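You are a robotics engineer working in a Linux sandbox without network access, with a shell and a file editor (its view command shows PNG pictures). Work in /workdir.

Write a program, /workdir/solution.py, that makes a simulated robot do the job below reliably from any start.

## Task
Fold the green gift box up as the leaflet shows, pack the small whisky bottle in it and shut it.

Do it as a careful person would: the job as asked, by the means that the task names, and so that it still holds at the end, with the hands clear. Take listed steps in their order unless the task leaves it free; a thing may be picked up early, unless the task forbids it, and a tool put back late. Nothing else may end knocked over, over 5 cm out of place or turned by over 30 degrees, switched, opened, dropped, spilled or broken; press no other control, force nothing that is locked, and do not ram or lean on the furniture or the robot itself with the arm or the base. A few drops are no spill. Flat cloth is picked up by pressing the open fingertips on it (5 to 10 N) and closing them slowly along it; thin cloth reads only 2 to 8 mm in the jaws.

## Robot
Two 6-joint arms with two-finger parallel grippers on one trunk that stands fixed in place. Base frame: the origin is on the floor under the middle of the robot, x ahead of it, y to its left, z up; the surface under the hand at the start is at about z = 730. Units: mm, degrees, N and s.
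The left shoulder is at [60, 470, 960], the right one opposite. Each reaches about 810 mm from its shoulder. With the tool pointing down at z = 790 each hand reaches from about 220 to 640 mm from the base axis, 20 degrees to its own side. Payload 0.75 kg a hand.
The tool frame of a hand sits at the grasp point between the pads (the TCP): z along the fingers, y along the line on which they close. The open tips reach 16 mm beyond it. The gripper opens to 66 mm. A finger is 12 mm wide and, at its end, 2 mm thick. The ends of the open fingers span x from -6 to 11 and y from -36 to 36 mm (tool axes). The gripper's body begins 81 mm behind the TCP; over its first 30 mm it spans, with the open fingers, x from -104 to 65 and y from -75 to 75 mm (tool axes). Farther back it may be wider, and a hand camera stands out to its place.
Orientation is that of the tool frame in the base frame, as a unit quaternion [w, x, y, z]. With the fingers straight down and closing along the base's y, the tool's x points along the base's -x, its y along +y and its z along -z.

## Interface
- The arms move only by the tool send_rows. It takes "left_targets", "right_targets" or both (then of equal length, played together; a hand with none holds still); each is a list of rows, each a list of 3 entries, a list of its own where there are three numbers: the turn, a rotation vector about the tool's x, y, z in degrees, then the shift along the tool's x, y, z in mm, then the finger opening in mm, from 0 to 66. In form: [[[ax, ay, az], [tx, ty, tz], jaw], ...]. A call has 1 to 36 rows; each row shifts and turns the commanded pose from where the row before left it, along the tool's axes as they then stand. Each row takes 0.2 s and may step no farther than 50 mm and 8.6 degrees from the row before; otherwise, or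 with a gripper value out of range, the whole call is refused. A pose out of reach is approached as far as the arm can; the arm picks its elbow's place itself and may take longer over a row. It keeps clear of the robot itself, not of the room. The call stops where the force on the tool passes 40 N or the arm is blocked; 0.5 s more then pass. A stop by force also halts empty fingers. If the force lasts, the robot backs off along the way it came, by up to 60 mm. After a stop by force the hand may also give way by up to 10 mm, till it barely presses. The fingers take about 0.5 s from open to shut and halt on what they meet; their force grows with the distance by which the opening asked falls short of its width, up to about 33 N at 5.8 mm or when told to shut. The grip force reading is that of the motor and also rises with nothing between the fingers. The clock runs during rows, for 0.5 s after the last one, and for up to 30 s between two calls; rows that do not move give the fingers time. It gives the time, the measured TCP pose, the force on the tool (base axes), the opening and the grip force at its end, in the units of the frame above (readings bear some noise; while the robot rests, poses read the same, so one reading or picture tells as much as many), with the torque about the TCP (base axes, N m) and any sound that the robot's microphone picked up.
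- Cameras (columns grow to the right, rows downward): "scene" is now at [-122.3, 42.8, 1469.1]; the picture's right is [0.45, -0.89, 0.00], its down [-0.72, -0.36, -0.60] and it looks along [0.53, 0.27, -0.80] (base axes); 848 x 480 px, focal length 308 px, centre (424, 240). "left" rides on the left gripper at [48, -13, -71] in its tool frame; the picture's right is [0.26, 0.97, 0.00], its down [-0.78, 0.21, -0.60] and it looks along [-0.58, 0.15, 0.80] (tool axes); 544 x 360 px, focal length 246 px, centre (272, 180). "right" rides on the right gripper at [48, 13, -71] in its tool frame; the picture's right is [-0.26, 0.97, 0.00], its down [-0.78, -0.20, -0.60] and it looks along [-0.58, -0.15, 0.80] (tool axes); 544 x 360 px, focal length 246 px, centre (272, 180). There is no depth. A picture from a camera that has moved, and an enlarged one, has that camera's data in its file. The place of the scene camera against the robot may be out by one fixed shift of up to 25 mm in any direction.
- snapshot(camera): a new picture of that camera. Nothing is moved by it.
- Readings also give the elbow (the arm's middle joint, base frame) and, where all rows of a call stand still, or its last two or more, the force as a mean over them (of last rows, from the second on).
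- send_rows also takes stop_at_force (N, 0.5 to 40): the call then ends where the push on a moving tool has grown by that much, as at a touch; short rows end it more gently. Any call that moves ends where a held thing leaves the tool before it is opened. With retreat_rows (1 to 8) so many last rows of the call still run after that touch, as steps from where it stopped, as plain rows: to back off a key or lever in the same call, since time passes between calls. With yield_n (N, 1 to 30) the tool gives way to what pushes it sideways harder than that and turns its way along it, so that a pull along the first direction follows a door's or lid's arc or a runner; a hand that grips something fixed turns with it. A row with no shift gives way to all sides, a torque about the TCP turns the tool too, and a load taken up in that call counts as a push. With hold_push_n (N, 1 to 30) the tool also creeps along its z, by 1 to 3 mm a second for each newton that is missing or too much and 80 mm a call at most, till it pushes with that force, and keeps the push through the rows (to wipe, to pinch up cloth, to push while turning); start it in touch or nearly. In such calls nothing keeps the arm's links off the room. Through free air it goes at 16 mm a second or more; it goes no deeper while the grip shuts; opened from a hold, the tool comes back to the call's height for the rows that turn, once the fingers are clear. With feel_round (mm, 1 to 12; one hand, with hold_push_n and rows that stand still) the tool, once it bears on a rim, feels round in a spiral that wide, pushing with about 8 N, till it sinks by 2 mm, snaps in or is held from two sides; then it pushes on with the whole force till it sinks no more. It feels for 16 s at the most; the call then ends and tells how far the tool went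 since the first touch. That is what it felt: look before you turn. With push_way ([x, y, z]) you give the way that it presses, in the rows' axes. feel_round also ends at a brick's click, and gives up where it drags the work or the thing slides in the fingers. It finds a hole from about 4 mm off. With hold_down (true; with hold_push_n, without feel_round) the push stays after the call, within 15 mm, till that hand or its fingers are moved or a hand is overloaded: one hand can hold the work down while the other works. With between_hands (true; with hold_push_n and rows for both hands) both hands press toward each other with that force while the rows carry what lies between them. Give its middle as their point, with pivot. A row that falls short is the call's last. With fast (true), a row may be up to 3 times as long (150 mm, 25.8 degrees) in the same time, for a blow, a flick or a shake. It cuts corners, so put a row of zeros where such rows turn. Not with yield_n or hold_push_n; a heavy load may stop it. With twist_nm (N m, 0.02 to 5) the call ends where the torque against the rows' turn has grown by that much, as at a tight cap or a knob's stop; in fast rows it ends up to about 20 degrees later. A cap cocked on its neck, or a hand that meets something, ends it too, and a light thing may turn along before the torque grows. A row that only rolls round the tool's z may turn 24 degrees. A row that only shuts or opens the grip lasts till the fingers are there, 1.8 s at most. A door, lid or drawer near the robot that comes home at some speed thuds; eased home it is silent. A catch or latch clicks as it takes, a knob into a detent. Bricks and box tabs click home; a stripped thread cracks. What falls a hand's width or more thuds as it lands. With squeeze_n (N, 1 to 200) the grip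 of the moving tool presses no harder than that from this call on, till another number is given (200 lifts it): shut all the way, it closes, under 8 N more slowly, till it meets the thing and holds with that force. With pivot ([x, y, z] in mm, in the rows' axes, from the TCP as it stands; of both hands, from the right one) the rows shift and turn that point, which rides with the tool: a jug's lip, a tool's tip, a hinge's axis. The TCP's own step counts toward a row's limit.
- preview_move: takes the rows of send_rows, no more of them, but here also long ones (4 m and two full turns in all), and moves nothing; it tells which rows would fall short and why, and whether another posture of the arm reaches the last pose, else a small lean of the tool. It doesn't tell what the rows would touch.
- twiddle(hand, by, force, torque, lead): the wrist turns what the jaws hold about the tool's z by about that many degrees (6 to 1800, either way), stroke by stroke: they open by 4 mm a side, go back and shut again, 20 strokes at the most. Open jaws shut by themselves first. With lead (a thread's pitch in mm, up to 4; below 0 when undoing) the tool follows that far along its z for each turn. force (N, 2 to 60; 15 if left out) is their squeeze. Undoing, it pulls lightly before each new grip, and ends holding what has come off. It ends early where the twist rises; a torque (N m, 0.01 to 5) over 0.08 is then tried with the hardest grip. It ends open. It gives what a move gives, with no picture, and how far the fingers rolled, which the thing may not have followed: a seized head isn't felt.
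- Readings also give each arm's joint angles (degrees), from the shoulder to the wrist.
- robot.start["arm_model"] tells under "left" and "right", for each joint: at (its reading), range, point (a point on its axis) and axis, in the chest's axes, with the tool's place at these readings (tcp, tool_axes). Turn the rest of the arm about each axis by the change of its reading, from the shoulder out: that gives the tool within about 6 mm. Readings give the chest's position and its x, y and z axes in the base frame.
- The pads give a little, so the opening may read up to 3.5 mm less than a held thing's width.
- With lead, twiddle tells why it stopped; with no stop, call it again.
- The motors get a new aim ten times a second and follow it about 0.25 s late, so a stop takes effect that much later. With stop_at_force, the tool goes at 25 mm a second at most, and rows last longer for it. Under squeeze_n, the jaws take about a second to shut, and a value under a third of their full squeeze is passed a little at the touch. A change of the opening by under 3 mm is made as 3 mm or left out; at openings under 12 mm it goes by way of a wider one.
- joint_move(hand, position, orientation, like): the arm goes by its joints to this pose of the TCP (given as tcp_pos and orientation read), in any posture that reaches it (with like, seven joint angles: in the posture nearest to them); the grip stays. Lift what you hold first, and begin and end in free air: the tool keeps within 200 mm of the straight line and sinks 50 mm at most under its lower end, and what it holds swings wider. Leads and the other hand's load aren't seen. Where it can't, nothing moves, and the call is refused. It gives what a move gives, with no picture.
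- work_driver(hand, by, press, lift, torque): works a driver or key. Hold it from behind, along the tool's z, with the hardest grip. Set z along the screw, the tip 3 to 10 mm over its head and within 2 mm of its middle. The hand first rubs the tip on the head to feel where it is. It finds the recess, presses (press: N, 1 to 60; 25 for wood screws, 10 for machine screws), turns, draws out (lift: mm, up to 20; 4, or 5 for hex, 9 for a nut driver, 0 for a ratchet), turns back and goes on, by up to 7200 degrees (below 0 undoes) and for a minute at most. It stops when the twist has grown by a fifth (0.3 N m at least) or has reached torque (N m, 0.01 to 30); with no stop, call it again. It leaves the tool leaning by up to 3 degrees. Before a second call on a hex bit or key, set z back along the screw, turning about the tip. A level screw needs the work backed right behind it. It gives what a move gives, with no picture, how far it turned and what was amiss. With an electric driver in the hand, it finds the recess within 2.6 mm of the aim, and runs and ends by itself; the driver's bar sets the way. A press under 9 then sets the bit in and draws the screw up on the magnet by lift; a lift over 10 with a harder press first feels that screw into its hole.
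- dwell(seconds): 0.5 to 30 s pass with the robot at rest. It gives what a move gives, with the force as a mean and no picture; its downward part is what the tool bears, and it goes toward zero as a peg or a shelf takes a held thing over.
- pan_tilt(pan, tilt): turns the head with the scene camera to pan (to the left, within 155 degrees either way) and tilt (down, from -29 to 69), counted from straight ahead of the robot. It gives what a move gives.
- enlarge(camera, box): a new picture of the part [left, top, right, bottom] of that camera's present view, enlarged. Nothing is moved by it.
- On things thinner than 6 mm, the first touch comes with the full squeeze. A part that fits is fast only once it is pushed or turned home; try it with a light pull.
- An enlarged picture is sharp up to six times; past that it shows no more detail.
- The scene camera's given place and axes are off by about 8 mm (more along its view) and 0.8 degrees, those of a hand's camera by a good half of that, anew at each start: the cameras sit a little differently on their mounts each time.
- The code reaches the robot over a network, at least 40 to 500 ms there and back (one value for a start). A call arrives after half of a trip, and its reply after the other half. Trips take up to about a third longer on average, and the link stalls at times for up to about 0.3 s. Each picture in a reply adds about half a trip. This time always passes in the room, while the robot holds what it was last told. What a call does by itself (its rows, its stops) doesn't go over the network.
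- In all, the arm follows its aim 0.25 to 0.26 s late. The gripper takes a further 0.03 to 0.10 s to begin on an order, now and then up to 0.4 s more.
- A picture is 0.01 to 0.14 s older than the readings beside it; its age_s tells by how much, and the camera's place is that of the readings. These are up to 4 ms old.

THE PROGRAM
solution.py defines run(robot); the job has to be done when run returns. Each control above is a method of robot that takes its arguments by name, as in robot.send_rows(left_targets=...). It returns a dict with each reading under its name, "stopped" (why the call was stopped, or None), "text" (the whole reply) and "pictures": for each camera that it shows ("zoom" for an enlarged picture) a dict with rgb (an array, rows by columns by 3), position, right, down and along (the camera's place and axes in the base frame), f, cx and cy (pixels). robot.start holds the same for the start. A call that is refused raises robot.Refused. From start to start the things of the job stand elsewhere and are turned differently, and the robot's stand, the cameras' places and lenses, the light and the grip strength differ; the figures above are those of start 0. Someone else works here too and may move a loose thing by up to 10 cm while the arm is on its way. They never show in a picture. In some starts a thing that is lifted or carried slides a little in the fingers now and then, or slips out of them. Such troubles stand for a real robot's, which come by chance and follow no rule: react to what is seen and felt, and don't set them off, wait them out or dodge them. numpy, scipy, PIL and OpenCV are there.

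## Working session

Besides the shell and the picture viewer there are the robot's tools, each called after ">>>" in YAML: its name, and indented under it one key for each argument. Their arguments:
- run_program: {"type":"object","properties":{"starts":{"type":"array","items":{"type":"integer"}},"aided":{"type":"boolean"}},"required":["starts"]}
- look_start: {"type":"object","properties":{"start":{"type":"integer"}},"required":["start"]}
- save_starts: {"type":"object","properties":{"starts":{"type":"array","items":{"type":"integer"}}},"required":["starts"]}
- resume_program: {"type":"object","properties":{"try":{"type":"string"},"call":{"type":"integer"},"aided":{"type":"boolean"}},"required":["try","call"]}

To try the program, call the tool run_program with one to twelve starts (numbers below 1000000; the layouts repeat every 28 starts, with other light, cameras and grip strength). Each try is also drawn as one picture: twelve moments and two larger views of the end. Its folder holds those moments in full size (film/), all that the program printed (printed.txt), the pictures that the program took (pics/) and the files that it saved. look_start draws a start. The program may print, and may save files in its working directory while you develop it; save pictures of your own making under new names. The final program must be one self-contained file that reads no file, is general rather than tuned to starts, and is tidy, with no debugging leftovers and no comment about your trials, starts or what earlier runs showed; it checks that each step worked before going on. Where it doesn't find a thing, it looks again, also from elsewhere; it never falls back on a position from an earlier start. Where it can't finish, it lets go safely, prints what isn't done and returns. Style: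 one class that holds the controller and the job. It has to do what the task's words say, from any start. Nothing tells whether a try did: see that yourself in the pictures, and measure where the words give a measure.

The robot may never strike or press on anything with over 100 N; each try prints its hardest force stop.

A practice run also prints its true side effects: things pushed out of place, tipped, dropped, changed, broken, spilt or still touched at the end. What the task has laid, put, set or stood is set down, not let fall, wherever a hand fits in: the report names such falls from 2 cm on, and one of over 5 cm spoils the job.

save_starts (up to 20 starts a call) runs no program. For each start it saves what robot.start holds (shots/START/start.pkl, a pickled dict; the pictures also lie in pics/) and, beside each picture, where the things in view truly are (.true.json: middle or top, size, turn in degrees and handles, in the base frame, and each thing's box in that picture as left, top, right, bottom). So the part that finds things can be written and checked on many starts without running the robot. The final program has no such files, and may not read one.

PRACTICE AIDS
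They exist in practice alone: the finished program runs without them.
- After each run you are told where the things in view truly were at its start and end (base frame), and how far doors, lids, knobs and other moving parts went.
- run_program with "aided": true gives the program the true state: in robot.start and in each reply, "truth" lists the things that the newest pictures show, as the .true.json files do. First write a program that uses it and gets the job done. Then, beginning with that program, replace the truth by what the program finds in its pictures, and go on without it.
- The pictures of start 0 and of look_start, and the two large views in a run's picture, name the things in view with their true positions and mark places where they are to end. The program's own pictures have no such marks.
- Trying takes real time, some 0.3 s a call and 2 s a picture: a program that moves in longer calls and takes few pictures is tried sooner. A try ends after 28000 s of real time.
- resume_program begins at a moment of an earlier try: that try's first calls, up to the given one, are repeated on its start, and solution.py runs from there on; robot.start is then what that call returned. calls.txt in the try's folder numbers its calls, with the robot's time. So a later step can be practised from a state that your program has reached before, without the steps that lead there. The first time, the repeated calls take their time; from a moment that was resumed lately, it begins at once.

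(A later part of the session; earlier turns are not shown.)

```bash
cd /workdir && cat src/30_hands* src/35_bottle* src/40_walls*
```

```text
    # ---------------------------------------------------------------- ways of using a hand

    @staticmethod
    def lower_pad(point, axes, jaw):
        """Where a hand stands when the end of its lower finger's pad is at the point."""
        return point + axes[:, 1] * np.sign(axes[2, 1]) * jaw / 2

    def approach(self, hand, position, axes, jaw, *more, watch=False):
        """Swings a free hand to a pose, goes on through more points and settles on the last.

        With `watch`, it first makes sure from that pose that the box is still there."""
        path = self.swing(hand, position, axes, jaw)
        if watch:
            self.play({hand: path})
            self.check_still()
            path = []
        for k, point in enumerate(more):
            path += self.line(path[-1] if path else hand, point, speed=20., ease=k == len(more) - 1)
        self.play({hand: path})
        self.settle(hand)

    def withdraw(self, hand, *shifts):
        """Takes a hand off the work by these steps along the box's axes, and up to where it waits."""
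        if self.arm[hand].push[2] < -4:
            self.go(hand, push=-2 * UP)
        position, axes = self.pose(hand)
        self.arm[hand].goal = position, axes
        steps = position + np.cumsum([self.way(*shift) for shift in shifts], axis=0)
        self.play({hand: self.route(hand, *[dict(position=step, speed=20. if k else 8.) for k, step in enumerate(steps)])},
                  free=False)
        side = -SIDE[hand]
        self.play({hand: self.swing(hand, np.array([370., 250. * side, TABLE + 210]), lean(20, -70 * side))})

    def backward(self, hand, length):
        """Step back along a hand's fingers, in the box's axes."""
        return -length * self.pose(hand)[1][:, 2] @ turn([0, 0, self.box[2]])

    def let_go(self):
        """Frees both hands from whatever they touch and takes them up, each back along its fingers."""
        for hand in HANDS[::-1]:
            self.arm[hand].goal = self.pose(hand)
            if self.pose(hand)[0][2] < TABLE + 190:
                self.play({hand: self.line(hand, jaw=min(self.now[hand + "_grip_width"] + 20, 66.)) * 3},
                          free=False, squeeze_n=200)
                self.withdraw(hand, self.backward(hand, 40) + 10 * UP, self.backward(hand, 20) + 50 * UP)

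    def hold(self, hand, x, y, axes, jaw=60., force=18., height=CARD, watch=False):
        """Presses the box on the table with both fingertips."""
        over = self.at(x, y, height + 13)
        self.approach(hand, over - 90 * axes[:, 2] + 40 * UP, axes, jaw, over, watch=watch)
        self.press(hand, self.at(x, y, height + 1.5 + 6 * abs(axes[2, 0])), force)

    def press(self, hand, point, force):
        """Sets a hand down on a point and has it bear straight down with this force."""
        self.go(hand, point, push=-8 * UP, speed=4.)
        self.go(hand, push=np.clip(self.arm[hand].push - self.effort(hand), -8, 8) - force * UP)

    def check_held(self):
        """Finds the box again once a hand holds it."""
        if self.locate() > 16:
            raise Failed("the box has moved under the hand")

    def bear(self, hand, way, within=.7):
        """Pushes harder or less hard along a direction until a loaded hand stands on its goal."""
        for _ in range(5):
            short = -self.miss(hand) @ way
            if abs(short) < within:
                return
            self.go(hand, push=self.arm[hand].push + np.clip(.7 * short, -3, 3) * way)

    def set_jaw(self, hand, jaw):
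        self.play({hand: self.line(hand, jaw=jaw) * 4}, free=False)

    def pinch(self, hand, grip, axes, *waypoints, watch=False):
        """Comes in by these offsets from the grip, along the box's axes, and shuts the fingers on the card."""
        first, *more = (grip + self.way(*offset) for offset in waypoints)
        self.approach(hand, first, axes, 32., *more, grip, watch=watch)
        self.set_jaw(hand, 0.)

    def release(self, hand, *shifts):
        self.set_jaw(hand, 26.)
        self.withdraw(hand, *shifts)

    def pinch_front(self, hand):
        """Takes the upright front wall between the fingers; gives the hand's place."""
        side, grip = SIDE[hand], self.spot("front", 15 * SIDE[hand], -64, -CARD / 2, self.crease)
        self.pinch(hand, grip, self.aimed(41, 90 + 90 * side), (72 * side, 0, 103), (0, 0, 40), watch=True)
        return grip

    def drag(self, grips, shift, spin=0.):
        """Slides the blank under the fingertips of one hand, or turns it too under those of both."""
        for hand, grip in grips.items():
            self.hold(hand, *self.local(grip)[:2], DRAG[hand], jaw=12., force=10.)
        self.check_still()
        middle, paths = self.at(0, 42, 0), {}
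        parts = np.linspace(0, 1, int(max(np.linalg.norm(shift) / 10, abs(spin) / 5)) + 4)
        for hand in grips:
            position, axes = self.arm[hand].goal
            points = np.array([middle + f * shift + turn([0, 0, f * spin]) @ (position - middle) for f in parts])
            paths[hand] = [(point, axes, 12., 4 * way - 9 * UP) for point, way in zip(points, unit(np.gradient(points, axis=0)))]
            paths[hand] += [paths[hand][-1], (points[-1], axes, 12., -9 * UP)]
        self.play(paths)
        self.box = np.r_[(middle + shift + turn([0, 0, spin]) @ (self.at(0, 0, 0) - middle))[:2], self.box[2] + spin]
        for hand in grips:
            self.withdraw(hand, (0, 0, 40))

    def place_blank(self):
        """One stroke toward the work place: the blank is slid there first and then turned about its middle."""
        middle, spin = self.at(0, 42, 0), wrap(-90 - self.box[2])
        shift = np.r_[self.place + [42, 0], TABLE] - middle
        spin /= max(np.ceil(abs(spin) / 72), 1)
        spoke = np.outer(range(135, 0, -5), turn([0, 0, -spin / 2])[:, 1])          # near the middle, fingers would slip
        grips = {hand: next(point for point in middle - side * spoke
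                            if cv2.pointPolygonTest(OUTLINE, self.local(point)[:2].tolist(), True) > 16)
                 for hand, side in SIDE.items()}
        if np.linalg.norm(shift) < 45 and abs(spin) > 3 and all(self.roomy(hand, grips[hand], DRAG[hand]) for hand in HANDS):
            self.drag(grips, shift, spin)
        else:
            hand, grip = HANDS[int(middle[1] < 0)], middle + [np.clip(330 - middle[0], 0, 80), 0, 0]
            parts = [f for f in np.linspace(1, .1, 10) if self.roomy(hand, grip + f * shift, DRAG[hand])]
            self.drag({hand: grip}, max(parts, default=1) * shift)

    def slide_box(self, goal):
        """Slides the box by its upright front wall to a place, and sets it square to the robot."""
        def step(_):
            hand = "left" if self.box[1] > EASY_PLACE[1] else "right"
            grip = self.local(self.pinch_front(hand))
            self.box = np.r_[goal, -90]
            axes = self.aimed(41, 90 + 90 * SIDE[hand])
            self.play({hand: self.route(hand, dict(position=self.arm[hand].goal[0] + 6 * UP, speed=3.),
                                        dict(position=self.at(*grip) + 6 * UP, axes=axes, speed=8., spin=3.),
                                        dict(position=self.at(*grip), speed=3.))}, free=False)
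            self.release(hand, (SIDE[hand] * 10, 0, 40), (SIDE[hand] * 30, 0, 40))

        self.ensure("sliding the box", step, self.locate,
                    lambda: np.linalg.norm(goal - self.box[:2]) < 14 and abs(wrap(self.box[2] + 90)) < 6)

    # ---------------------------------------------------------------- bottle

    def grasp(self, low, high):
        """Shuts the left hand on the bottle."""
        self.set_jaw("left", 0.)
        self.check_grasp(low, high)

    def check_grasp(self, low, high):
        if not low < self.now["left_grip_width"] < high:
            raise Failed("the bottle is not in the hand")

    def lay_bottle(self):
        """Moves the standing bottle into the open by its cap, takes it anew and lowers it over its bottom edge."""
        hand, heading = "left", -115.
        cap, axes = self.bottle[:3] + 49 * UP, lean(0, wrap(self.bottle[3] - heading, 180.) + heading)
        self.approach(hand, cap + 65 * UP, axes, 66., cap)
        self.grasp(18, 28)
        foot, ahead = np.array([440, self.place[1] / 2 + 238, TABLE]), lean(90, heading)[:, 2]
        self.play({hand: self.route(hand, dict(position=cap + 7 * UP, speed=3.),
                                    dict(position=foot + 122 * UP, axes=lean(0, heading), speed=15.),
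                                    dict(position=foot + 115 * UP, speed=3.))}, carrying=True)
        self.check_grasp(18, 28)
        self.set_jaw(hand, 50.)

        def lowered(angle, jaw):
            axes = lean(50 - angle, heading)
            cap = foot + 13 * ahead + turn(cross(UP, ahead) * angle) @ (123 * UP - 13 * ahead)
            return cap + 6 * axes[:, 2], axes, jaw, np.zeros(3)

        self.go(hand, *lowered(0, 50.)[:3])
        self.settle(hand, within=1.5)
        self.grasp(18, 28)
        self.play({hand: [lowered(angle, 0.) for angle in np.r_[0:88:4, 88, 90, 90]]}, free=False, carrying=True)
        self.set_jaw(hand, 44.)
        self.go(hand, self.arm[hand].goal[0] + 30 * ahead + 90 * UP, free=False, speed=12.)

    def move_bottle(self, goal, heading, *waypoints):
        """Takes the lying bottle across its width and carries it, low, to above `goal`; gives how it lies in the hand."""
        hand, facing = "left", wrap(self.bottle[3] + 90, 180.) - 90
        grip = np.r_[self.bottle[:2], TABLE + 5] - 14 * lean(90, self.bottle[3])[:, 2]
        self.approach(hand, grip + 110 * UP, lean(0, facing), 66., grip + 32 * UP)
        self.go(hand, grip, speed=6., free=False)
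        self.grasp(52, 61)
        heading += self.bottle[3] - facing
        axes, offset = lean(0, heading + facing - self.bottle[3]), -14 * lean(90, heading)[:, 2] - 10 * UP
        legs = [dict(position=point + offset, axes=axes, speed=15.) for point in (*waypoints, goal)]
        self.play({hand: self.route(hand, dict(position=grip + 12 * UP, speed=4.), *legs)}, carrying=True)
        self.check_grasp(52, 61)
        self.bottle = np.r_[goal, heading, 90]

    def set_down(self, middle):
        """Lowers the bottle in the hand till its middle is at this point, and lets go."""
        hand = "left"
        end = self.arm[hand].goal[0] + middle - self.bottle[:3]
        self.play({hand: self.route(hand, dict(position=[*end[:2], self.arm[hand].goal[0][2]], speed=4.),
                                    dict(position=end + 7 * UP, speed=7.), dict(position=end - UP, speed=3.))}, free=False)
        self.set_jaw(hand, 66.)
        self.bottle[:3] = middle
        self.go(hand, end + 60 * UP, speed=10., free=False)

    def siding(self):
        """Where the bottle lies while the box is folded."""
        return np.array([max(self.place[0] + 165, 548), self.place[1] + 228, TABLE + 15])

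    def lay_by(self):
        if self.bottle[4] == 0:
            self.lay_bottle()
            self.find_bottle()
        if self.bottle[4]:
            self.move_bottle(self.siding() + 12 * UP, -90)
            self.set_down(self.siding())

    def pack_bottle(self):
        self.find_bottle()
        if not self.bottle[4]:
            raise Failed("the bottle has been stood up")
        self.move_bottle(self.at(0, -2, 71), self.box[2], self.at(-185, 10, 30), self.at(-160, -2, 71))
        self.check_held()
        match, pose = fit_bottle([self.look_at_box()], self.bottle)
        if match > BOTTLE_SEEN:
            self.bottle[:3] += self.way(np.clip((pose - self.bottle)[:3] @ self.way(1, 0, 0), -20, 20), 0, 0)
        self.set_down(self.at(0, -2, 15 + CARD))
        self.withdraw("left", (-30, -10, 50))

    # ---------------------------------------------------------------- front and back walls

    def pry(self, hand, x, jaw):
        """Pushes lightly on the flat front wall's edge and lifts it by friction."""
        for attempt in range(8):
            axes, inward = self.aimed(4, 90, -90), self.way(0, 1, 0)
            edge, force = self.lower_pad(self.at(x, -92.4, 0), axes, jaw), 4 * inward
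            start = edge - 5 * inward
            if attempt:
                self.play({hand: self.route(hand, *[dict(position=start + z * UP, axes=axes, speed=9.) for z in (26, 8)])})
                self.settle(hand, within=2.)
            else:
                self.approach(hand, start + 90 * UP, axes, jaw, start + 8 * UP)
            path = self.route(hand, dict(position=start, push=-2 * UP, speed=3.), dict(position=edge, push=force / 2 - 2 * UP, speed=1.5),
                              *[dict(push=part * force - down * UP) for part, down in ((.75, 2), (1, 2), (1, 1), (1, 0))])
            path += [(edge + z * UP + z * z / 100 * inward, axes, jaw, force) for z in np.r_[.8:12:.8, 12:25:1.2]]
            self.play({hand: path + self.line(path[-1], push=force / 2)})
            self.locate({"front": (0, 80)})
            if self.crease["front"] > 18:
                return
        raise Failed("no finger got under the front wall")

    def fold_front(self, peak):
        """Lifts the front wall and bends it well past upright, since the crease springs back by about half."""
        def place(angle, off=0.):
            axes, jaw = self.aimed(np.interp(angle, [26, 55], [6, 28]), 90, -90), np.interp(angle, [75, 115], [60, 28])
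            point = self.spot("front", x, -51 - np.interp(angle, [26, 50, 70], [41.4, 36, 34]), off, {"front": angle})
            inward, across = turn([-angle, 0, 0])[:, 1:].T
            push = np.interp(angle, [26, 45, 70], [4, 2, 0]) * inward + angle / 55 * across
            return self.lower_pad(point, axes, jaw), axes, jaw, self.way(*push) * (not off)

        hand, x, begin = "right", 26., max(self.crease["front"], 26)
        self.hold("left", -16, 28, self.aimed(45, 0), jaw=34.)
        self.check_held()
        if self.crease["front"] < 18:
            self.pry(hand, x, 60.)
            begin = np.clip(self.crease["front"], 26, 50)
        else:
            start, axes, jaw, _ = place(begin, 10)
            self.approach(hand, start + 90 * UP, axes, jaw, start)
        self.play({hand: [place(angle) for angle in np.r_[begin:60:2, max(begin, 60):peak:5, peak]]})
        self.bear(hand, -UP)
        self.play({hand: [place(angle, .1) for angle in np.linspace(peak, 75, 10)]}, free=False)
        self.crease.update({"front": 90, "left front ear": -37, "right front ear": -37})
        self.withdraw(hand, (0, -12, 15), (0, 0, 80))
        self.withdraw("left", (-15, 0, 40), (-15, 0, 40))

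    def lift_back(self):
        """Lifts the lid by a wing, close to the back wall, until that wall stays half up."""
        hand, jaw = "right", 34.
        axes = self.aimed(52, 170, 90)
        down = self.pinch_front("left")
        self.go("left", down + 45 * UP, speed=6., free=False)
        start, under = (self.lower_pad(self.at(x, 110, 3), axes, jaw) for x in (114, 72))
        self.approach(hand, start + self.way(30, 0, 100), axes, jaw, start + 10 * UP, start)
        self.go(hand, under, speed=5., free=False)
        self.go("left", down, speed=6., free=False)
        self.set_jaw("left", 60.)
        self.go("left", down + self.way(0, 6, 4), turn(self.way(-4, 0, 0)) @ self.arm["left"].goal[1], free=False)
        self.press("left", [*(down + self.way(0, 6, 0))[:2], TABLE + 8], 17.)
        path = []
        for angle in range(15, 96, 5):
            axes = self.aimed(55, np.interp(angle, [10, 95], [170, 188]), 100 - angle)
            point = self.spot("back", 72, 108, np.interp(angle, [15, 80], [8, 0]), {"back": angle})
            path.append((point + axes[:, 1] * jaw / 2, axes, jaw, self.way(-1, 0, 0)))
        self.play({hand: path}, free=False)
        self.play({hand: path[-2:3:-2]}, free=False)
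        self.crease["back"] = 42
        self.withdraw(hand, (35, 0, 14), (40, 0, 60))
        self.withdraw("left", (-15, 0, 40), (-15, 0, 40))

    def bend_back(self, peak):
        """Pushes the back wall over to `peak` with the shut fingers."""
        def place(angle, off=0.):
            tilt, heading, x, y, out = (np.interp(angle, [45, 90, 115, 140, 160], values) for values in (
                (56, 48, 42, 36, 30), (186, 208, 208, 207, 205), (72, 56, 46, 40, 35), (104, 107, 104, 89, 87), (12, 3, 2, 3, 3)))
            push = self.way(*turn([angle, 0, 0])[:, 2]) * np.interp(angle, [60, 120, 160], [0, 2, 6]) * (not off)
            return self.spot("back", x, y, out + off, {"back": angle}), self.aimed(tilt, heading), 0., push

        hand, begin = "right", self.crease["back"]
        self.hold("left", -147, 0, self.aimed(45, 0), jaw=66., watch=True)
        self.check_held()
        start, axes = place(begin, 10)[:2]
        self.approach(hand, start + self.way(75, 10, 90), axes, 0., start + self.way(45, 5, 16), start)
        self.play({hand: [place(angle) for angle in np.linspace(begin, peak, int(peak - begin) // 5)]}, free=False)
        self.bear(hand, self.way(*turn([peak, 0, 0])[:, 2]))
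        self.play({hand: [place(angle, 1) for angle in np.linspace(peak, 75, 12)]}, free=False)
        self.crease.update({"back": 90, "left back ear": -15, "right back ear": -15})
        self.withdraw(hand, (35, 20, 25), (40, 0, 60))
        self.withdraw("left", (0, 0, 40))
```

```bash
cd /workdir && cat src/50_sides* src/60_lid* src/70_job* src/99_run*; cat build.sh; cat dev/e35.py; cat dev/e33.py; ls dev
```

```text
    # ---------------------------------------------------------------- ears and side walls

    def fold_flap(self, hand, crease, outward, inward, axes, sweep, gap):
        """Sweeps a flap round its crease with one finger and pinches it toward the panel it hangs on till `gap` is left.

        `sweep` lists that finger's places along `outward` (the flat flap) and `inward` (the way it folds)."""
        def place(out, ahead, jaw=None):
            jaw = jaw or max(ahead + 9, 14.)
            return dict(position=crease + out * outward + (ahead - jaw / 2) * inward, jaw=jaw)

        start = place(*sweep[0])["position"]
        self.approach(hand, start - 70 * axes[:, 2] + 50 * UP, axes, 14., start - 35 * axes[:, 2] + 10 * UP, start)
        self.play({hand: self.route(hand, *[dict(place(*point), speed=7.) for point in sweep[1:]])}, free=False)
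        out, ahead = sweep[-1]
        self.play({hand: self.route(hand, *[place(out, ahead + f * (gap - .8 - ahead), (ahead + 9) * (1 - f) + f * gap)
                                            for f in (.25, .5, .75, 1, 1, 1)])}, free=False)
        self.play({hand: self.route(hand, dict(place(out, ahead), speed=4.), dict(place(22, ahead), speed=8.))}, free=False)

    def fold_ears(self, hand, holder, gap):
        """Folds in the ears on one side. The finger follows each ear's end, which would else jam on it."""
        side = SIDE[hand]
        sweep = [(22, -42), (26, -32), (33, -18), (36, -5), (33, 8), (28, 19), (17, 29), (0, 33), (-20, 32)]
        self.hold(holder, -147 * side, 0, self.aimed(28, 90 - 90 * side), jaw=66., watch=True)
        for wall, end in ("front", -1), ("back", 1):
            if self.crease[f"{hand} {wall} ear"] < SQUARE[0]:
                self.check_held()
                crease = self.spot(wall, side * 78.4, end * 67.2, 0, self.crease) - self.way(0, end * CARD / 2, 0)
                self.fold_flap(hand, crease, self.way(side, 0, 0), self.way(0, -end, 0), self.aimed(54, 90 + 90 * side),
                               sweep, gap)
                self.crease[f"{hand} {wall} ear"] = 87
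                self.withdraw(hand, (side * 28, 0, 50), (side * 10, 0, 20))
        self.withdraw(holder, (-side * 10, 0, 40))

    def roll_side(self, hand, holder):
        """Raises a side flap with one finger and rolls it in over the ears, while the other finger backs the outer wall."""
        def place(x, z, tilt=0., jaw=0., push=0.):
            """Path entry with the inner finger's tip at (x, z); as it comes upright, the hand leans away from the lid."""
            axes = turn(self.way(0, side * tilt, 0)) @ self.aimed(np.interp(tilt, [6, 21, 45], [30, 17, 3]), 90)
            across = self.way(side * np.cos(np.radians(tilt)), 0, -np.sin(np.radians(tilt)))
            return self.at(side * x, -5, z) + across * jaw / 2, axes, jaw, push * UP

        def raising(angle):
            flap, back = (np.array([np.cos(a), np.sin(a)]) for a in np.radians([angle, max(angle, 61)]))
            return place(*[80.8, .8] + 87.8 * flap - np.interp(angle, [17, 60], [24, 16]) * back + back[::-1] * [3, -3], 48)

        side, outer = SIDE[hand], self.crease[f"{hand} outer"]
        down = self.pinch_front(holder)
        if self.crease[f"{hand} top"] + self.crease[f"{hand} inner"] < 45 or outer < 25:
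            lift = 44 if outer < 25 else 0
            self.go(holder, down + lift * UP, speed=6., free=False)
            begin = max(outer - 15, 17)
            under, axes = raising(begin)[:2]
            self.approach(hand, under + self.way(side * 65, 0, 100), axes, 0., under + self.way(side * 16, 0, 3))
            self.go(hand, under, speed=6., free=False)
            path = [raising(angle) for angle in np.arange(begin, 91, 6)] + [place(75, 73, 48, 14), place(66, 69, 48, 26)]
        else:                                                       # the flap is curled already and has sprung back
            start, axes, jaw, _ = place(88, 64, 45, 50)
            self.approach(hand, start + self.way(side * 45, 0, 80), axes, jaw, start)
            path = [place(78, 65, 45, 47), place(67, 65, 45, 42)]
        self.go(holder, down, push=-3 * UP, speed=6.)
        self.play({hand: path + [place(*entry) for entry in (
            (57, 62, 45, 37), (54, 58, 39, 38), (52, 54, 33, 38), (50, 49.5, 27, 37), (49, 45, 21, 36, -1),
            (49, 40.5, 16, 35, -2), (49.5, 36, 12, 34, -2), (50.5, 32, 9, 33, -3), (51, 28, 6, 33, -3), (52, 23, 3, 32, -3),
            (54, 19, 0, 31, -2), (56, 17, 0, 29, -1), (58, 16, 0, 27, -1), (59, 16, 0, 26, -1))]})
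        self.crease.update({f"{hand} {name}": 90 for name in ("outer", "top", "inner")})
        clicks = self.clicks
        for squeeze in 10, 14, 18, 14:                              # pinch the double wall, then push its tab into the slot
            self.go(hand, place(61, 18, 0, 24)[0], jaw=24., free=False)
            self.play({hand: [place(x, 18) for x in (74, 76, 78, 78, 78)]}, free=False)
            self.play({hand: [place(78, z, 0, 0, -push * squeeze) for z, push in (
                (18, 0), (18, 0), (17, .3), (15, .6), (13, .8), (11, 1), (9, 1), (9, 1))]}, squeeze_n=squeeze)
            self.play({hand: [place(78, 9)] * 3 + [place(61, 12, 0, 24)] * 3}, free=False, squeeze_n=200)
            if self.clicks > clicks:
                self.latched.add(hand)
                break
        self.withdraw(hand, (0, -23, 40), (side * 50, -10, 30))
        self.release(holder, (-side * 10, 0, 40), (-side * 30, 0, 40))

    # ---------------------------------------------------------------- lid

    def on_lid(self, x, along, out, angle):
        """Point `along` mm from the lid's crease and `out` mm off its outer face."""
        return self.spot("lid", x, 93 + along, out, {"back": self.crease["back"], "lid": angle})

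    def fold_wing(self, hand, holder, gap):
        """Folds a wing in while the other hand holds the lid upright and presses the box on the table through it."""
        side, upright = SIDE[hand], 90 - self.crease["back"]
        grip, axes = self.on_lid(side * 28, 86, -CARD / 2, self.crease["lid"]), self.aimed(35, 90 - side * 90)
        self.pinch(holder, grip, axes, (-side * 55, 0, 78), watch=True)
        self.go(holder, self.on_lid(side * 28, 86, -CARD / 2, upright), push=-12 * UP, speed=5.)
        self.crease["lid"] = upright
        self.check_held()
        sweep = [(23, -12), (23, -1), (22, 5), (19, 11), (14, 17), (7, 21), (-2, 22), (-14, 20)]
        self.fold_flap(hand, self.on_lid(side * 72.6, 58, -CARD / 2, upright), self.way(side, 0, 0), self.way(0, -1, 0),
                       self.aimed(62, 90 + 90 * side), sweep, gap)
        self.crease[f"{hand} wing"] = 87
        self.withdraw(hand, (side * 25, 0, 8), (side * 40, 0, 30))
        self.go(holder, push=-UP)
        self.release(holder, (-side * 20, 0, 30), (-side * 40, 0, 45))

    def fold_tuck(self, peak, back):
        """Takes the tuck flap by its edge, bends it forward to `peak` and the lid back, so that the bottle can go in."""
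        def place(lid, tuck, force=0.):
            point = self.spot("tuck", 28, 218, -CARD / 2, {"back": self.crease["back"], "lid": lid, "tuck": tuck})
            axes = turn(self.way(lid + tuck, 0, 0)) @ self.aimed(np.interp(lid + tuck, [0, 28], [27, 5]), 180)
            return point, axes, 0., force * unit(self.at(28, 51, 20) - point)

        hand, begin = "right", (self.crease["lid"], self.crease["tuck"], 0)
        self.pinch("left", self.at(-78.4, -8, 26), self.aimed(48, 90), (-30, -50, 75), (0, -20, 35), watch=True)
        self.check_held()
        grip, axes = place(*begin)[:2]
        self.pinch(hand, grip, axes, self.local(grip - 60 * axes[:, 2]) - self.local(grip))
        stages = [(begin[0] + 4, 22, 1), (-15, 60, 2.5), (-45, peak - 10, 3.5), (back, peak, 3.5)]
        stages = [begin] + [stage for stage in stages if stage[1] > begin[1] + 8]
        self.play({hand: [place(*entry) for a, b in zip(stages, stages[1:]) for entry in np.linspace(a, b, 7)[1:]]}, free=False)
        rest = .47 * back, .54 * peak, 0
        self.play({hand: [place(*entry) for entry in np.linspace(stages[-1], rest, 9)[1:]]}, free=False)
        self.crease.update(lid=rest[0], tuck=rest[1])
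        self.release(hand, (3, -10, 22), (20, -25, 30))
        self.release("left", (0, -20, 35), (-40, -30, 40))

    def shut_lid(self):
        """Swings the lid down under one finger while the other steers the tuck flap in behind the front wall."""
        def swinging(lid, off=0.):
            """Path entry with the rear finger behind the lid's top."""
            axes = self.aimed(np.interp(lid, [-15, 45], [28, 0]), 180)
            tip = self.on_lid(0, 99.3, 1 + off, lid) + self.way(*turn([max(lid, 0), 0, 0]) @ [0, 0, -13])
            return tip + self.way(0, -28, 0), axes, 56., np.zeros(3)

        def steering(lid, tuck, force=0., off=0.):
            """Path entry with one fingertip on the lid and the other on the tuck flap."""
            angles = {"back": self.crease["back"], "lid": lid, "tuck": tuck}
            upper, lower = self.on_lid(0, 78, 1, lid), self.spot("tuck", 0, 213, 1.5 + off, angles)
            across = self.local(upper) - self.local(lower)
            axes = turn(self.way(np.degrees(np.arctan2(across[2], across[1])), 0, 0)) @ self.aimed(0, 180)
            push = self.way(*fold(angles)["tuck"][0][:, 2]) * force - np.interp(lid, [57, 70], [2, 4.5]) * UP
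            return (upper + lower) / 2, axes, np.linalg.norm(across) - 1.5, push

        hand, rest = "right", self.crease["tuck"]
        start, axes, jaw, _ = swinging(self.crease["lid"], 8)
        self.approach(hand, start - 80 * axes[:, 2], axes, jaw, start, watch=True)
        self.play({hand: [swinging(lid) for lid in np.linspace(self.crease["lid"], 54, 16)]}, free=False)
        self.crease["lid"] = 56
        self.check_held()
        self.hold("left", -6, 59, self.aimed(36, -28, 180), jaw=0., force=10., height=0.)
        path = self.line(hand, *steering(57, rest, 0, 4)[:3], speed=6., ease=False)
        path += [steering(*entry) for entry in np.linspace((58, rest, 0), (61, 112, 3), 12)]
        path += [steering(lid, np.interp(lid, [68, 78], [112, 104]), 3) for lid in range(63, 79, 2)]
        self.play({hand: path}, free=False)
        self.bear(hand, -UP, within=2.)
        _, axes, jaw, push = self.line(hand, push=self.arm[hand].push)[-1]
        tilt, path = np.degrees(np.arccos(-axes[2, 2])), []
        for f, lid in zip(np.r_[np.linspace(.1, 1, 10), 1, 1, 1, 1], np.r_[np.linspace(77, 83, 10), 86, 89, 91, 92]):
            across = turn([tilt * (1 - f), 0, 0])                   # the front finger rolls off as the rear one presses home
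            position = self.on_lid(0, 78 + 8 * f, 1, lid) - self.way(*across[:, 1]) * (jaw + 10 * f) / 2
            path.append((position, turn(self.way(tilt * (1 - f), 0, 0)) @ self.aimed(0, 180), jaw + 10 * f,
                         push * max(1 - 2 * f, 0) + min(2 * f, 1) * (push[2] - (lid - 77) / 5) * UP))
        self.play({hand: path}, free=False)
        self.crease.update(lid=90, tuck=90)
        self.withdraw(hand, (0, -8, 35), (0, -20, 40))
        self.withdraw("left", (-12, 15, 25), (-30, 10, 50))

    # ---------------------------------------------------------------- the job

    def ensure(self, what, step, look, done, tries=4):
        """Repeats a step, which is told the number of the attempt, until a look afterwards shows it done."""
        for attempt in range(tries):
            if done():
                break
            try:
                step(attempt)
            except (Failed, self.robot.Refused) as trouble:
                print(f"{what}: {trouble}")
                self.let_go()
            look()
        if not done():
            raise Failed(f"{what} did not come right")

    def bring(self, wanted, step, also=(), tries=4):
        """Repeats a step until the creases in `wanted` rest within their ranges; those in `also` are measured with them."""
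        ranges = {name: SWEEP[name.split()[-1]] for name in (*wanted, *also)}
        self.ensure(" and ".join(wanted), step, lambda: self.locate(ranges, HANDS),
                    lambda: all(low <= self.crease[name] <= high for name, (low, high) in wanted.items()), tries)

    def prepare(self):
        """Measures the robot, lays the bottle by and slides the blank to where both hands can work on it."""
        self.call("pan_tilt", pan=-5, tilt=55)
        self.stand_aside(*HANDS)
        self.locate()
        self.calibrate(190)
        self.find_bottle()
        self.place = work_spot(self.overview, self.bottle)
        self.ensure("laying the bottle by", lambda _: self.lay_by(), self.find_bottle,
                    lambda: self.bottle[4] and np.linalg.norm(self.bottle[:3] - self.siding()) < 20)
        self.stand_aside("left")
        self.locate()
        self.ensure("placing the blank", lambda _: self.place_blank(), self.locate,
                    lambda: np.linalg.norm(self.box[:2] - self.place) < 7 and abs(wrap(self.box[2] + 90)) < 4, 9)
        self.stand_aside(*HANDS)
        self.locate()
        self.calibrate(110)

    def raise_walls(self):
        self.bring({"front": SQUARE}, lambda n: self.fold_front(162 + 3 * n), ["left front ear", "right front ear"])
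        self.bring({"back": (28, 110)}, lambda _: self.lift_back(), ["lid", "front"])
        self.bring({"back": SQUARE}, lambda n: self.bend_back(160 + 3 * n), ["lid", "front", "left back ear", "right back ear"])

    def fold_all_ears(self):
        self.slide_box([EASY_PLACE[0], self.place[1]])
        for hand, holder in HANDS[::-1], HANDS:
            self.bring({f"{hand} {wall} ear": SQUARE for wall in ("front", "back")},
                       lambda n: self.fold_ears(hand, holder, 10. - 2 * n), ["front", "back"])

    def roll_sides(self):
        for hand, holder in HANDS[::-1], HANDS:
            names = [f"{hand} {name}" for name in ("outer", "top", "inner")]
            self.ensure(f"the {hand} side wall", lambda _: self.roll_side(hand, holder),
                        lambda: self.locate({name: SWEEP[name.split()[-1]] for name in names}, HANDS),
                        lambda: hand in self.latched and self.crease[names[0]] > 78)
            self.crease.update(dict.fromkeys(names + [f"{hand} front ear", f"{hand} back ear", "front", "back"], 90))

    def fold_lid_flaps(self):
        self.slide_box(EASY_PLACE)
        self.locate({"lid": SWEEP["lid"]}, HANDS)
        for hand, holder in HANDS[::-1], HANDS:
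            self.bring({f"{hand} wing": SQUARE}, lambda n: self.fold_wing(hand, holder, 9. - 2 * n), ["lid"])
        self.bring({"lid": (-55, -22), "tuck": (42, 80)}, lambda n: self.fold_tuck(106 + 4 * n, -70))

    def pack(self):
        def look():
            self.locate()
            match, self.bottle = fit_bottle([self.seen], np.r_[self.at(0, 0, 15 + CARD), self.bottle[3], 90])
            self.packed = match > BOTTLE_SEEN and (np.abs(self.local(self.bottle[:3])[:2]) < [9, 22]).all()

        self.ensure("packing the bottle", lambda _: self.pack_bottle(), look, lambda: self.packed)

    def shut(self):
        self.bring({"lid": (85, 100)}, lambda _: self.shut_lid(), ["tuck"])

    def run(self):
        steps = {"make room": self.prepare, "raise the front and back walls": self.raise_walls,
                 "fold the ears in": self.fold_all_ears, "roll the side walls in": self.roll_sides,
                 "fold the wings and the tuck flap": self.fold_lid_flaps, "pack the bottle": self.pack, "shut the lid": self.shut}
        try:
            for name in list(steps):
                steps[name]()
                del steps[name]
            print("The box is folded, packed and shut.")
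        except (Failed, self.robot.Refused) as trouble:
            print(f"Stopped: {trouble}. Not done: {', '.join(steps)}.")
            self.let_go()


def run(robot):
    GiftBoxJob(robot).run()
#!/bin/bash
# ./build.sh dev/exp.py  -> solution.py with dev helpers;  ./build.sh final -> clean program
cd /workdir
if [ "$1" = final ]; then cat src/*.py > solution.py; else cat $(ls src/*.py | grep -v 99_) dev/devbase.py "$@" > solution.py; fi
python3 -m py_compile solution.py
def run(robot):
    j=Dev(robot); j.VERBOSE=('fold_front','lift_back','bend_back','fold_ears','roll_side','fold_wing','fold_tuck','pack_bottle','shut_lid','slide_box'); j.stages()
def run(robot):
    j=Dev.load(robot,'/workdir/runs/048_start26/state_182.pkl'); j.overview=j.look('scene')
    j.VERBOSE=('fold_front','lift_back','bend_back','roll_side','slide_box'); j.stages('raise_walls','roll_sides')
blank.py
devbase.py
dry.py
e1.py
e10.py
e11.py
e12.py
e13.py
e14.py
e15.py
e16.py
e17.py
e18.py
e19.py
e2.py
e20.py
e21.py
e22.py
e23.py
e24.py
e25.py
e26.py
e27.py
e28.py
e29.py
e3.py
e30.py
e31.py
e32.py
e33.py
e34.py
e35.py
e36.py
e37.py
e38.py
e4.py
e5.py
e6.py
e7.py
e8.py
e9.py
fr.py
fr2.py
fr3.py
fr4.py
fr5.py
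hand.py
jf.py
kin.py
lib0.py
mont.py
off.py
s15.py
stubs.py
sub.py
t1.py
t2.py
t3.py
t4.py
t5.py
t6.py
t7.py
v0.py
v1.py
v2.py
v3.py
v4.py
v5.py
v6.py
v7.py
v8.py
v9.py
vis.py
```

```bash
cd /workdir && cat dev/devbase.py; cat dev/dry.py; cat dev/v9.py; cat dev/off.py | head -60; cat lf ll mz
```

```text
import pickle, builtins, time
np.set_printoptions(precision=1,suppress=True,linewidth=200)
_LOG=open('log.txt','w')
def print(*a,**k): builtins.print(*a,**k,file=_LOG,flush=True)
L,R='left','right'; _JL=[]
def _name(t): return t['name'][15:].replace(' wall top',' top').replace(' wall','').replace(' lid wing',' wing').replace(' flap','')
def _short(n): return n if ' ' not in n else ''.join(w[0] for w in n.split())
class Dev(GiftBoxJob):
    def new_arm(s,*a): A=super().new_arm(*a); A.v2=1; return A
    ncall=0; shift=np.zeros(3); _old={}
    def call(s,control,**a):
        r=super().call(control,**a); s.ncall+=1
        for l in r.get('text','').split('\n'):
            if any(w in l for w in('sound','click','thud','short','heard','crack','slid','clear')): print('  !!',s.ncall,l[:160])
        if r.get('stopped'): print('  !! stopped',s.ncall,r['stopped'][:160])
        return r
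    def angles(s): return {_name(t):t['now'] for t in s.now.get('truth',[]) if 'now' in t and 'gift' in t['name']}
    def thing(s,word):
        for t in s.now.get('truth',[]):
            if t['name'].endswith(word): return (*t['centre'],t['yaw'],t['tilt'])
    def brief(s,*keys):
        o=s.angles(); old=s._old; s._old={**old,**o}
        return ' '.join(f'{_short(k)}={v:.0f}' for k,v in sorted(o.items()) if k in keys or abs(v-old.get(k,0))>2)
    def truepose(s):
        a=s.angles(); pl=fold(a); A=[];B=[]
        for t in s.now.get('truth',[]):
            if 'now' in t and 'gift' in t['name']:
                n=_name(t); p=PANELS[n][0]; ok=True
                while p!='floor': ok&=p in a; p=PANELS[p][0]
                if ok: A.append((pl[n][0]@[*PANELS[n][1],.8]+pl[n][1])[:2]); B.append(t['pivot'][:2])
        if len(A)<3: return np.full(3,np.nan)
        A=np.array(A)@[1,1j];B=np.array(B)@[1,1j]
        y=np.angle(((B-B.mean())*(A-A.mean()).conj()).sum()); c=B.mean()-np.exp(1j*y)*A.mean()
        return np.array([c.real,c.imag,np.degrees(y)])
    def locate(s,ranges=None,hands=()):
        n=s.ncall; m=super().locate(ranges,hands); a=s.angles(); e=s.box-s.truepose(); e[2]=wrap(e[2])
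        print(f'#{s.ncall} box',s.box,'err',e,*[f'{_short(k)}:{s.crease[k]:.0f}/{a.get(k,np.nan):.0f}' for k in ranges or()],'|',s.brief(),f'({s.ncall-n} looks)' if s.ncall-n>1+len(hands) else ''); return m
    def find_bottle(s):
        n=s.ncall; super().find_bottle(); t=s.thing('bottle'); print(f'#{s.ncall} bottle',s.bottle,'true',t,f'({s.ncall-n} calls)' if s.ncall-n>4 else '')
    VERBOSE=()
    def play(s,paths,*a,**k):
        import sys; f=sys._getframe(); names=[]
        while f: names.append(f.f_code.co_name); f=f.f_back
        loud=[n for n in names if n in s.VERBOSE] and not {'approach','withdraw'}&set(names)
        q0={h:s.joints(h) for h in paths}
        super().play(paths,*a,**k)
        for h in paths:
            A=s.arm[h]; q=s.joints(h); _JL.append(dict(n=s.ncall,h=h,q0=q0[h],q=q,goal=A.q.copy(),way=A.way.copy(),sent=s.solve(h,*A.sent,q)[0],push=A.push.copy(),free=k.get('free',a[0] if a else True),by=names[1:5],miss=s.miss(h),doubt=A.doubt,F=s.now.get(h+'_force')))
        if loud:
            for h in paths: s.show(h,' '.join(n for n in names[1:3] if n[0]!='<')+' '+s.brief())
    def ensure(s,what,step,look,done,tries=4):
        def logged(n):
            print(f'#{s.ncall} == {what} {n}'); s.save(f'{s.ncall}',False); step(n)
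        super().ensure(what,logged,look,done,tries)
    def stages(s,first='prepare',last='shut'):
        S=['prepare','raise_walls','fold_all_ears','roll_sides','fold_lid_flaps','pack','shut']
        try:
            for n in S[S.index(first):S.index(last)+1]: getattr(s,n)()
            print('END OK',s.ncall,'t',s.now.get('time'),{_short(k):round(v) for k,v in s._old.items()})
        except (Failed,s.robot.Refused) as e: print('END FAILED',n,e); s.let_go()
        s.save('end',False)
    def adjust(s):
        r=super().adjust(); print('cal',s.box,[len(b) for _,b in s.sightings],'rms max',np.sqrt((r.fun[36:].reshape(-1,6)**2).mean(1)).max().round(1),*[e[:6].round(1).tolist() for e in list(s.errors.values())[:2]]); return r
    def peek(s,tag="",P=None,w=190):
        s.look('scene',s.at(0,0,30) if P is None else P,w); print(f'#{s.ncall}',tag,s.brief())
    def show(s,h,tag=''):
        R=turn([0,0,s.box[2]])
        print(f'#{s.ncall}',tag,h[0],'at',s.local(s.pose(h)[0]),'miss',s.miss(h)@R,'E',s.effort(h)@R,'w',s.now[h+'_grip_width'])
    def save(s,name,tell=True):
        d={k:v for k,v in s.__dict__.items() if k not in('robot',)}; d['now']={k:v for k,v in s.now.items() if k!='pictures'}
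        for k in('overview','seen'): d[k]=SimpleNamespace(**{a:b for a,b in vars(d[k]).items() if np.size(b[0] if isinstance(b,tuple) else b)<99})
        pickle.dump(_JL,open('joints.pkl','wb')); pickle.dump(d,open(f'state_{name}.pkl','wb')); tell and print('saved',name,'at call',s.ncall,'t',s.now.get('time'))
    @classmethod
    def load(cls,robot,path):
        s=cls.__new__(cls); s.__dict__.update(pickle.load(open(path,'rb'))); s.robot=robot; s.now.update(robot.start)
        for h,A in s.arm.items():
            if not hasattr(A,'v2'): A.doubt=5.; A.sent=s.command(h,s.joints(h)); A.v2=1
        return s
def quiet(j):
    j.call('pan_tilt',pan=-120,tilt=-20); j.call('snapshot',camera='scene')
# dry run of solution.py on a kinematic mock (vision stubbed); reports clearances.  usage: dry.py [-q] start... | runs/xxx/state_y.pkl
import sys,os,pickle,json,glob,numpy as np,builtins,types
from scipy.spatial.transform import Rotation as Rot
args=[a if a.isdigit() else os.path.abspath(a) for a in sys.argv[1:] if a[0]!='-']; QUIET='-q' in sys.argv; LIM=int(os.environ.get('LIM',15))
os.makedirs('/tmp/dry',exist_ok=True); src=open('/workdir/solution.py').read()
os.chdir('/tmp/dry'); G={'__name__':'sol'}; exec(compile(src,'solution.py','exec'),G)
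sys.path.insert(0,'/workdir/dev'); from hand import *
import hand as HM
class Mock:
    class Refused(Exception): pass
    def __init__(s,arg):
        s.start=pickle.load(open(f'/workdir/shots/{arg if arg.isdigit() else int(arg.split("_start")[1].split("/")[0])%28}/start.pkl','rb')); s.bottle=None
        if arg.isdigit():
            T=json.load(open(glob.glob(f'/workdir/shots/{arg}/pics/*scene.true.json')[0]))['things']; s.box=np.array([*T[0]['centre'][:2],T[0]['yaw']])
            s.bottle=[t for t in T if 'whisky' in t['name']][0]
        else:
            st=pickle.load(open(arg,'rb')); s.start.update(st['now'])
        s.r=dict(s.start); s.n=0; s.t=0; s.worst={}
        s.k=G['GiftBoxJob'].__new__(G['GiftBoxJob']); G['GiftBoxJob'].__init__(s.k,s)
        if not arg.isdigit():
            for h in s.k.arm: s.k.arm[h].sent=st['arm'][h].sent
        s.cmd={h:[a.sent[0]-16*a.sent[1][:,2],a.sent[1]] for h,a in s.k.arm.items()}; s.q={h:a.q for h,a in s.k.arm.items()}; s.jaw={h:s.r[h+'_grip_width'] for h in s.q}
    def rep(s,**k):
        s.n+=1; return {**s.r,'stopped':None,'text':'heard: click' if 'squeeze_n' in k.pop('a',{}) else '','pictures':{},**k}
    def send_rows(s,**a):
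        nr=max(len(v) for k,v in a.items() if k.endswith('targets')); assert nr<=36; w={}; job=G.get('JOB')
        pl=G['fold'](job.crease); P=[]
        if job.box is not None:
            for n in G['PANELS']:
                o=np.array(G['PANELS'][n][2],float); o=np.concatenate([np.linspace(u,v,8) for u,v in zip(o,np.roll(o,1,0))]); o=np.concatenate([o.mean(0)+(o-o.mean(0))*f for f in (1,.8,.6,.4,.2)])
                P.append(np.c_[o,0*o[:,0]]@pl[n][0].T+pl[n][1])
            tree=cKDTree(np.concatenate(P)@G['turn']([0,0,job.box[2]]).T+job.at(0,0,0))
        for i in range(nr):
            B={}
            for h in s.q:
                p,R=s.cmd[h]
                if h+'_targets' in a:
                    r=a[h+'_targets'][i]; assert np.linalg.norm(r[0])<=8.6 and np.linalg.norm(r[1])<=50 and 0<=r[2]<=66
                    p=p+R@r[1]; R=R@Rot.from_rotvec(np.radians(r[0])).as_matrix(); s.cmd[h]=[p,R]; s.jaw[h]=r[2]
                    s.q[h],m=s.k.solve(h,p+16*R[:,2],R,s.q[h]); w['reach '+h]=min(w.get('reach '+h,99),5-m if m>1 else 99)
                    x=Rot.from_matrix(R).as_quat(); q=s.q[h]
                    s.r.update({h+'_tcp_pos':p.tolist(),h+'_orientation':[x[3],*x[:3]],h+'_grip_width':r[2],h+'_joint angles':[*q[:2],0,*q[2:]]})
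                tip,R,pts,_=s.k.chain(h,s.q[h]+job.arm[h].offset); tip=tip+job.arm[h].shift; tip[2]=max(tip[2],730)
                B[h]=(tip,R,s.jaw[h],pts)
            for h,(tip,R,jaw,_) in B.items():
                if len(P): w['box '+h]=min(w.get('box '+h,99),tree.query(BODY[h]@R.T+tip,distance_upper_bound=40)[0].min()-4)
                if s.bottle:
                    c=(cloud(h,tip,R,jaw)-s.bottle['centre'])@G['turn']([0,0,s.bottle['yaw']])
                    w['bottle '+h]=min(w.get('bottle '+h,99),*[np.linalg.norm(np.maximum(np.abs(c-[0,0,z])-e,0),axis=1).min() for z,e in((-18,[29,14.5,48]),(48,[12,12,18]))])
                if job.bottle is not None and job.bottle[4] and not np.abs(job.bottle[:3]-job.siding()).max()>1 and any(job.crease.values()) and job.crease['lid']>-20:
                    c=(cloud(h,tip,R,jaw)-job.bottle[:3])@G['turn']([0,0,job.bottle[3]])
                    w['parked']=min(w.get('parked',99),*[np.linalg.norm(np.maximum(np.abs(c-[z,0,0])-e,0),axis=1).min() for z,e in((-18,[48,29,14.5]),(48,[18,12,12]))])
                w['sing '+h]=min(w.get('sing '+h,99),abs(s.q[h][4]))
            HM.TEE=315-(job.place[1] if job.place is not None else 0)
            for k,v in clearances(B).items(): w[k]=min(w.get(k,999),v)
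        s.t+=nr*.2+.6
        bad={k:round(float(v)) for k,v in w.items() if v<8}
        f=sys._getframe(); names=[]
        while f: names.append(f.f_code.co_name); f=f.f_back
        names=[n for n in names if n not in('send_rows','call','play','go','run','<module>','settle','<lambda>','stages','logged','ensure','bring','prepare','raise_walls','fold_all_ears','roll_sides','fold_lid_flaps','pack','shut')]
        if bad and not QUIET: builtins.print('call',s.n+1,names[::-1],bad)
        for k,v in w.items():
            if v<s.worst.get(k,(LIM,))[0]: s.worst[k]=(round(float(v)),names[-1] if names else '',s.n+1)
        return s.rep(a=a)
    def pan_tilt(s,**k): return s.rep()
    def snapshot(s,**k): return s.rep()
    def dwell(s,**k): return s.rep()
D=G['Dev']; G['FRICTION']*=0; G['SAG']*=0; D.learn=lambda s,h:None
def locate(s,*a,**k):
    if s.box is None: s.box=s.robot.box
    if a and a[0]=={'front':(0,80)}: s.crease['front']=40
    s.seen=s.overview=types.SimpleNamespace(source='scene'); s.robot.n+=1; return 0.
D.locate=locate; D.look=lambda s,source,*a,**k:(s.robot.rep(),types.SimpleNamespace(source=source))[1]; D.sighting=lambda s,v:v; D.adjust=lambda s:None; D.peek=lambda s,*a,**k:None
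if os.path.exists('/workdir/dev/stubs.py'): exec(open('/workdir/dev/stubs.py').read())
_row=G['GiftBoxJob'].row
def row(s,h,position,axes,jaw,push):
    G['JOB']=s; return _row(s,h,position,axes,jaw,push*0+1e-9*push)
G['GiftBoxJob'].row=row
for arg in args:
    m=Mock(arg); G['_LOG'].seek(0); G['_LOG'].truncate()
    try: G['run'](m); print(arg[-22:],open('log.txt').read().split('\nEND')[-1][:40].split('\n')[0] if '\nEND FAILED' in open('log.txt').read() else 'ok','calls',m.n,'time',round(m.t),m.worst)
    except G['Failed'] as e: print(arg,'FAILED',e,m.n,m.worst)
exec(open('/workdir/dev/off.py').read()); import json,time,sys; exec(open('/workdir/dev/vis.py').read())
def draw(p,v,pose):
    im=p['rgb'].copy()
    if pose is not None:
        for P in bottle_parts(pose): cv2.polylines(im,[np.round(cv2.convexHull(np.float32(project(v,P)))*8).astype(np.int32)],True,(0,255,255),1,cv2.LINE_AA,3)
    return im
class Rb: pass
def job(run,state):
    j=GiftBoxJob.__new__(GiftBoxJob); j.__dict__.update(pickle.load(open(f'/workdir/runs/{run}/state_{state}.pkl','rb'))); return j
def gv(j,run,name):
    p=loadpic(f'/workdir/runs/{run}/pics/{name}.png'); src=name.split('_')[1].replace('zoom','scene')
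    if src!='scene':
        v=view_of(p); pl,ax=j.arm[src].lens; tool=v.axes@ax.T; q=j.posture(src,v.position-tool@pl,tool); j.joints=lambda h:q
    return p,j.corrected(src,p)
if __name__=='__main__':
  ims=[]
  for run,st,sets in (('047_start26',33,(['039_scene'],['041_zoom','042_left'],['061_scene'],['067_scene'],['070_left'],['081_scene'])),
      ('047_start9',36,(['039_scene'],['041_zoom','042_left'],['045_zoom','046_left'],['062_scene'],['064_zoom','065_left'],['084_scene'],['086_zoom','087_left']))):
    j=job(run,st)
    for names in sets:
        pv=[gv(j,run,n) for n in names]; vs=[v for _,v in pv]; t=time.time(); b=search_bottle(vs)
        print(run,names,b,None if b is None else [bottle_match([v],b).round(2).tolist() for v in vs],round(time.time()-t,1))
        ims.append(draw(*pv[-1],b))
  grid(ims,4,480)
# offline access to the controller
import pickle,glob,types,numpy as np
exec(''.join(open(f).read() for f in sorted(glob.glob('/workdir/src/*.py')) if '99_' not in f))
np.set_printoptions(precision=1,suppress=True,linewidth=200)
def offline(n=15):
    r=types.SimpleNamespace(start=pickle.load(open(f'/workdir/shots/{n}/start.pkl','rb')))
    return GiftBoxJob(r)
#!/bin/bash
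./ll ${2:-200} | sed -E 's/ (eb|ef|i|o|t)[LR]=(8[6-9]|9[01])//g; s/ wL=0.2//; s/ [iot][LR]=-?0.[0-9]//g; s/ [FB]=(8[6-9]|9[01])//g' | tail -${1:-30}
#!/bin/bash
cat $(ls -d /workdir/runs/* | tail -1)/log.txt | tr -s ' ' | cut -c1-${1:-200}
#!/bin/bash
# mz N cols width : montage of the last N zoom pictures of the last run
rm -f /tmp/m.png; python3 /workdir/dev/mont.py ${2:-3} ${3:-520} $(ls $(ls -d /workdir/runs/* | tail -1)/pics/*zoom.png | tail -$1)
```

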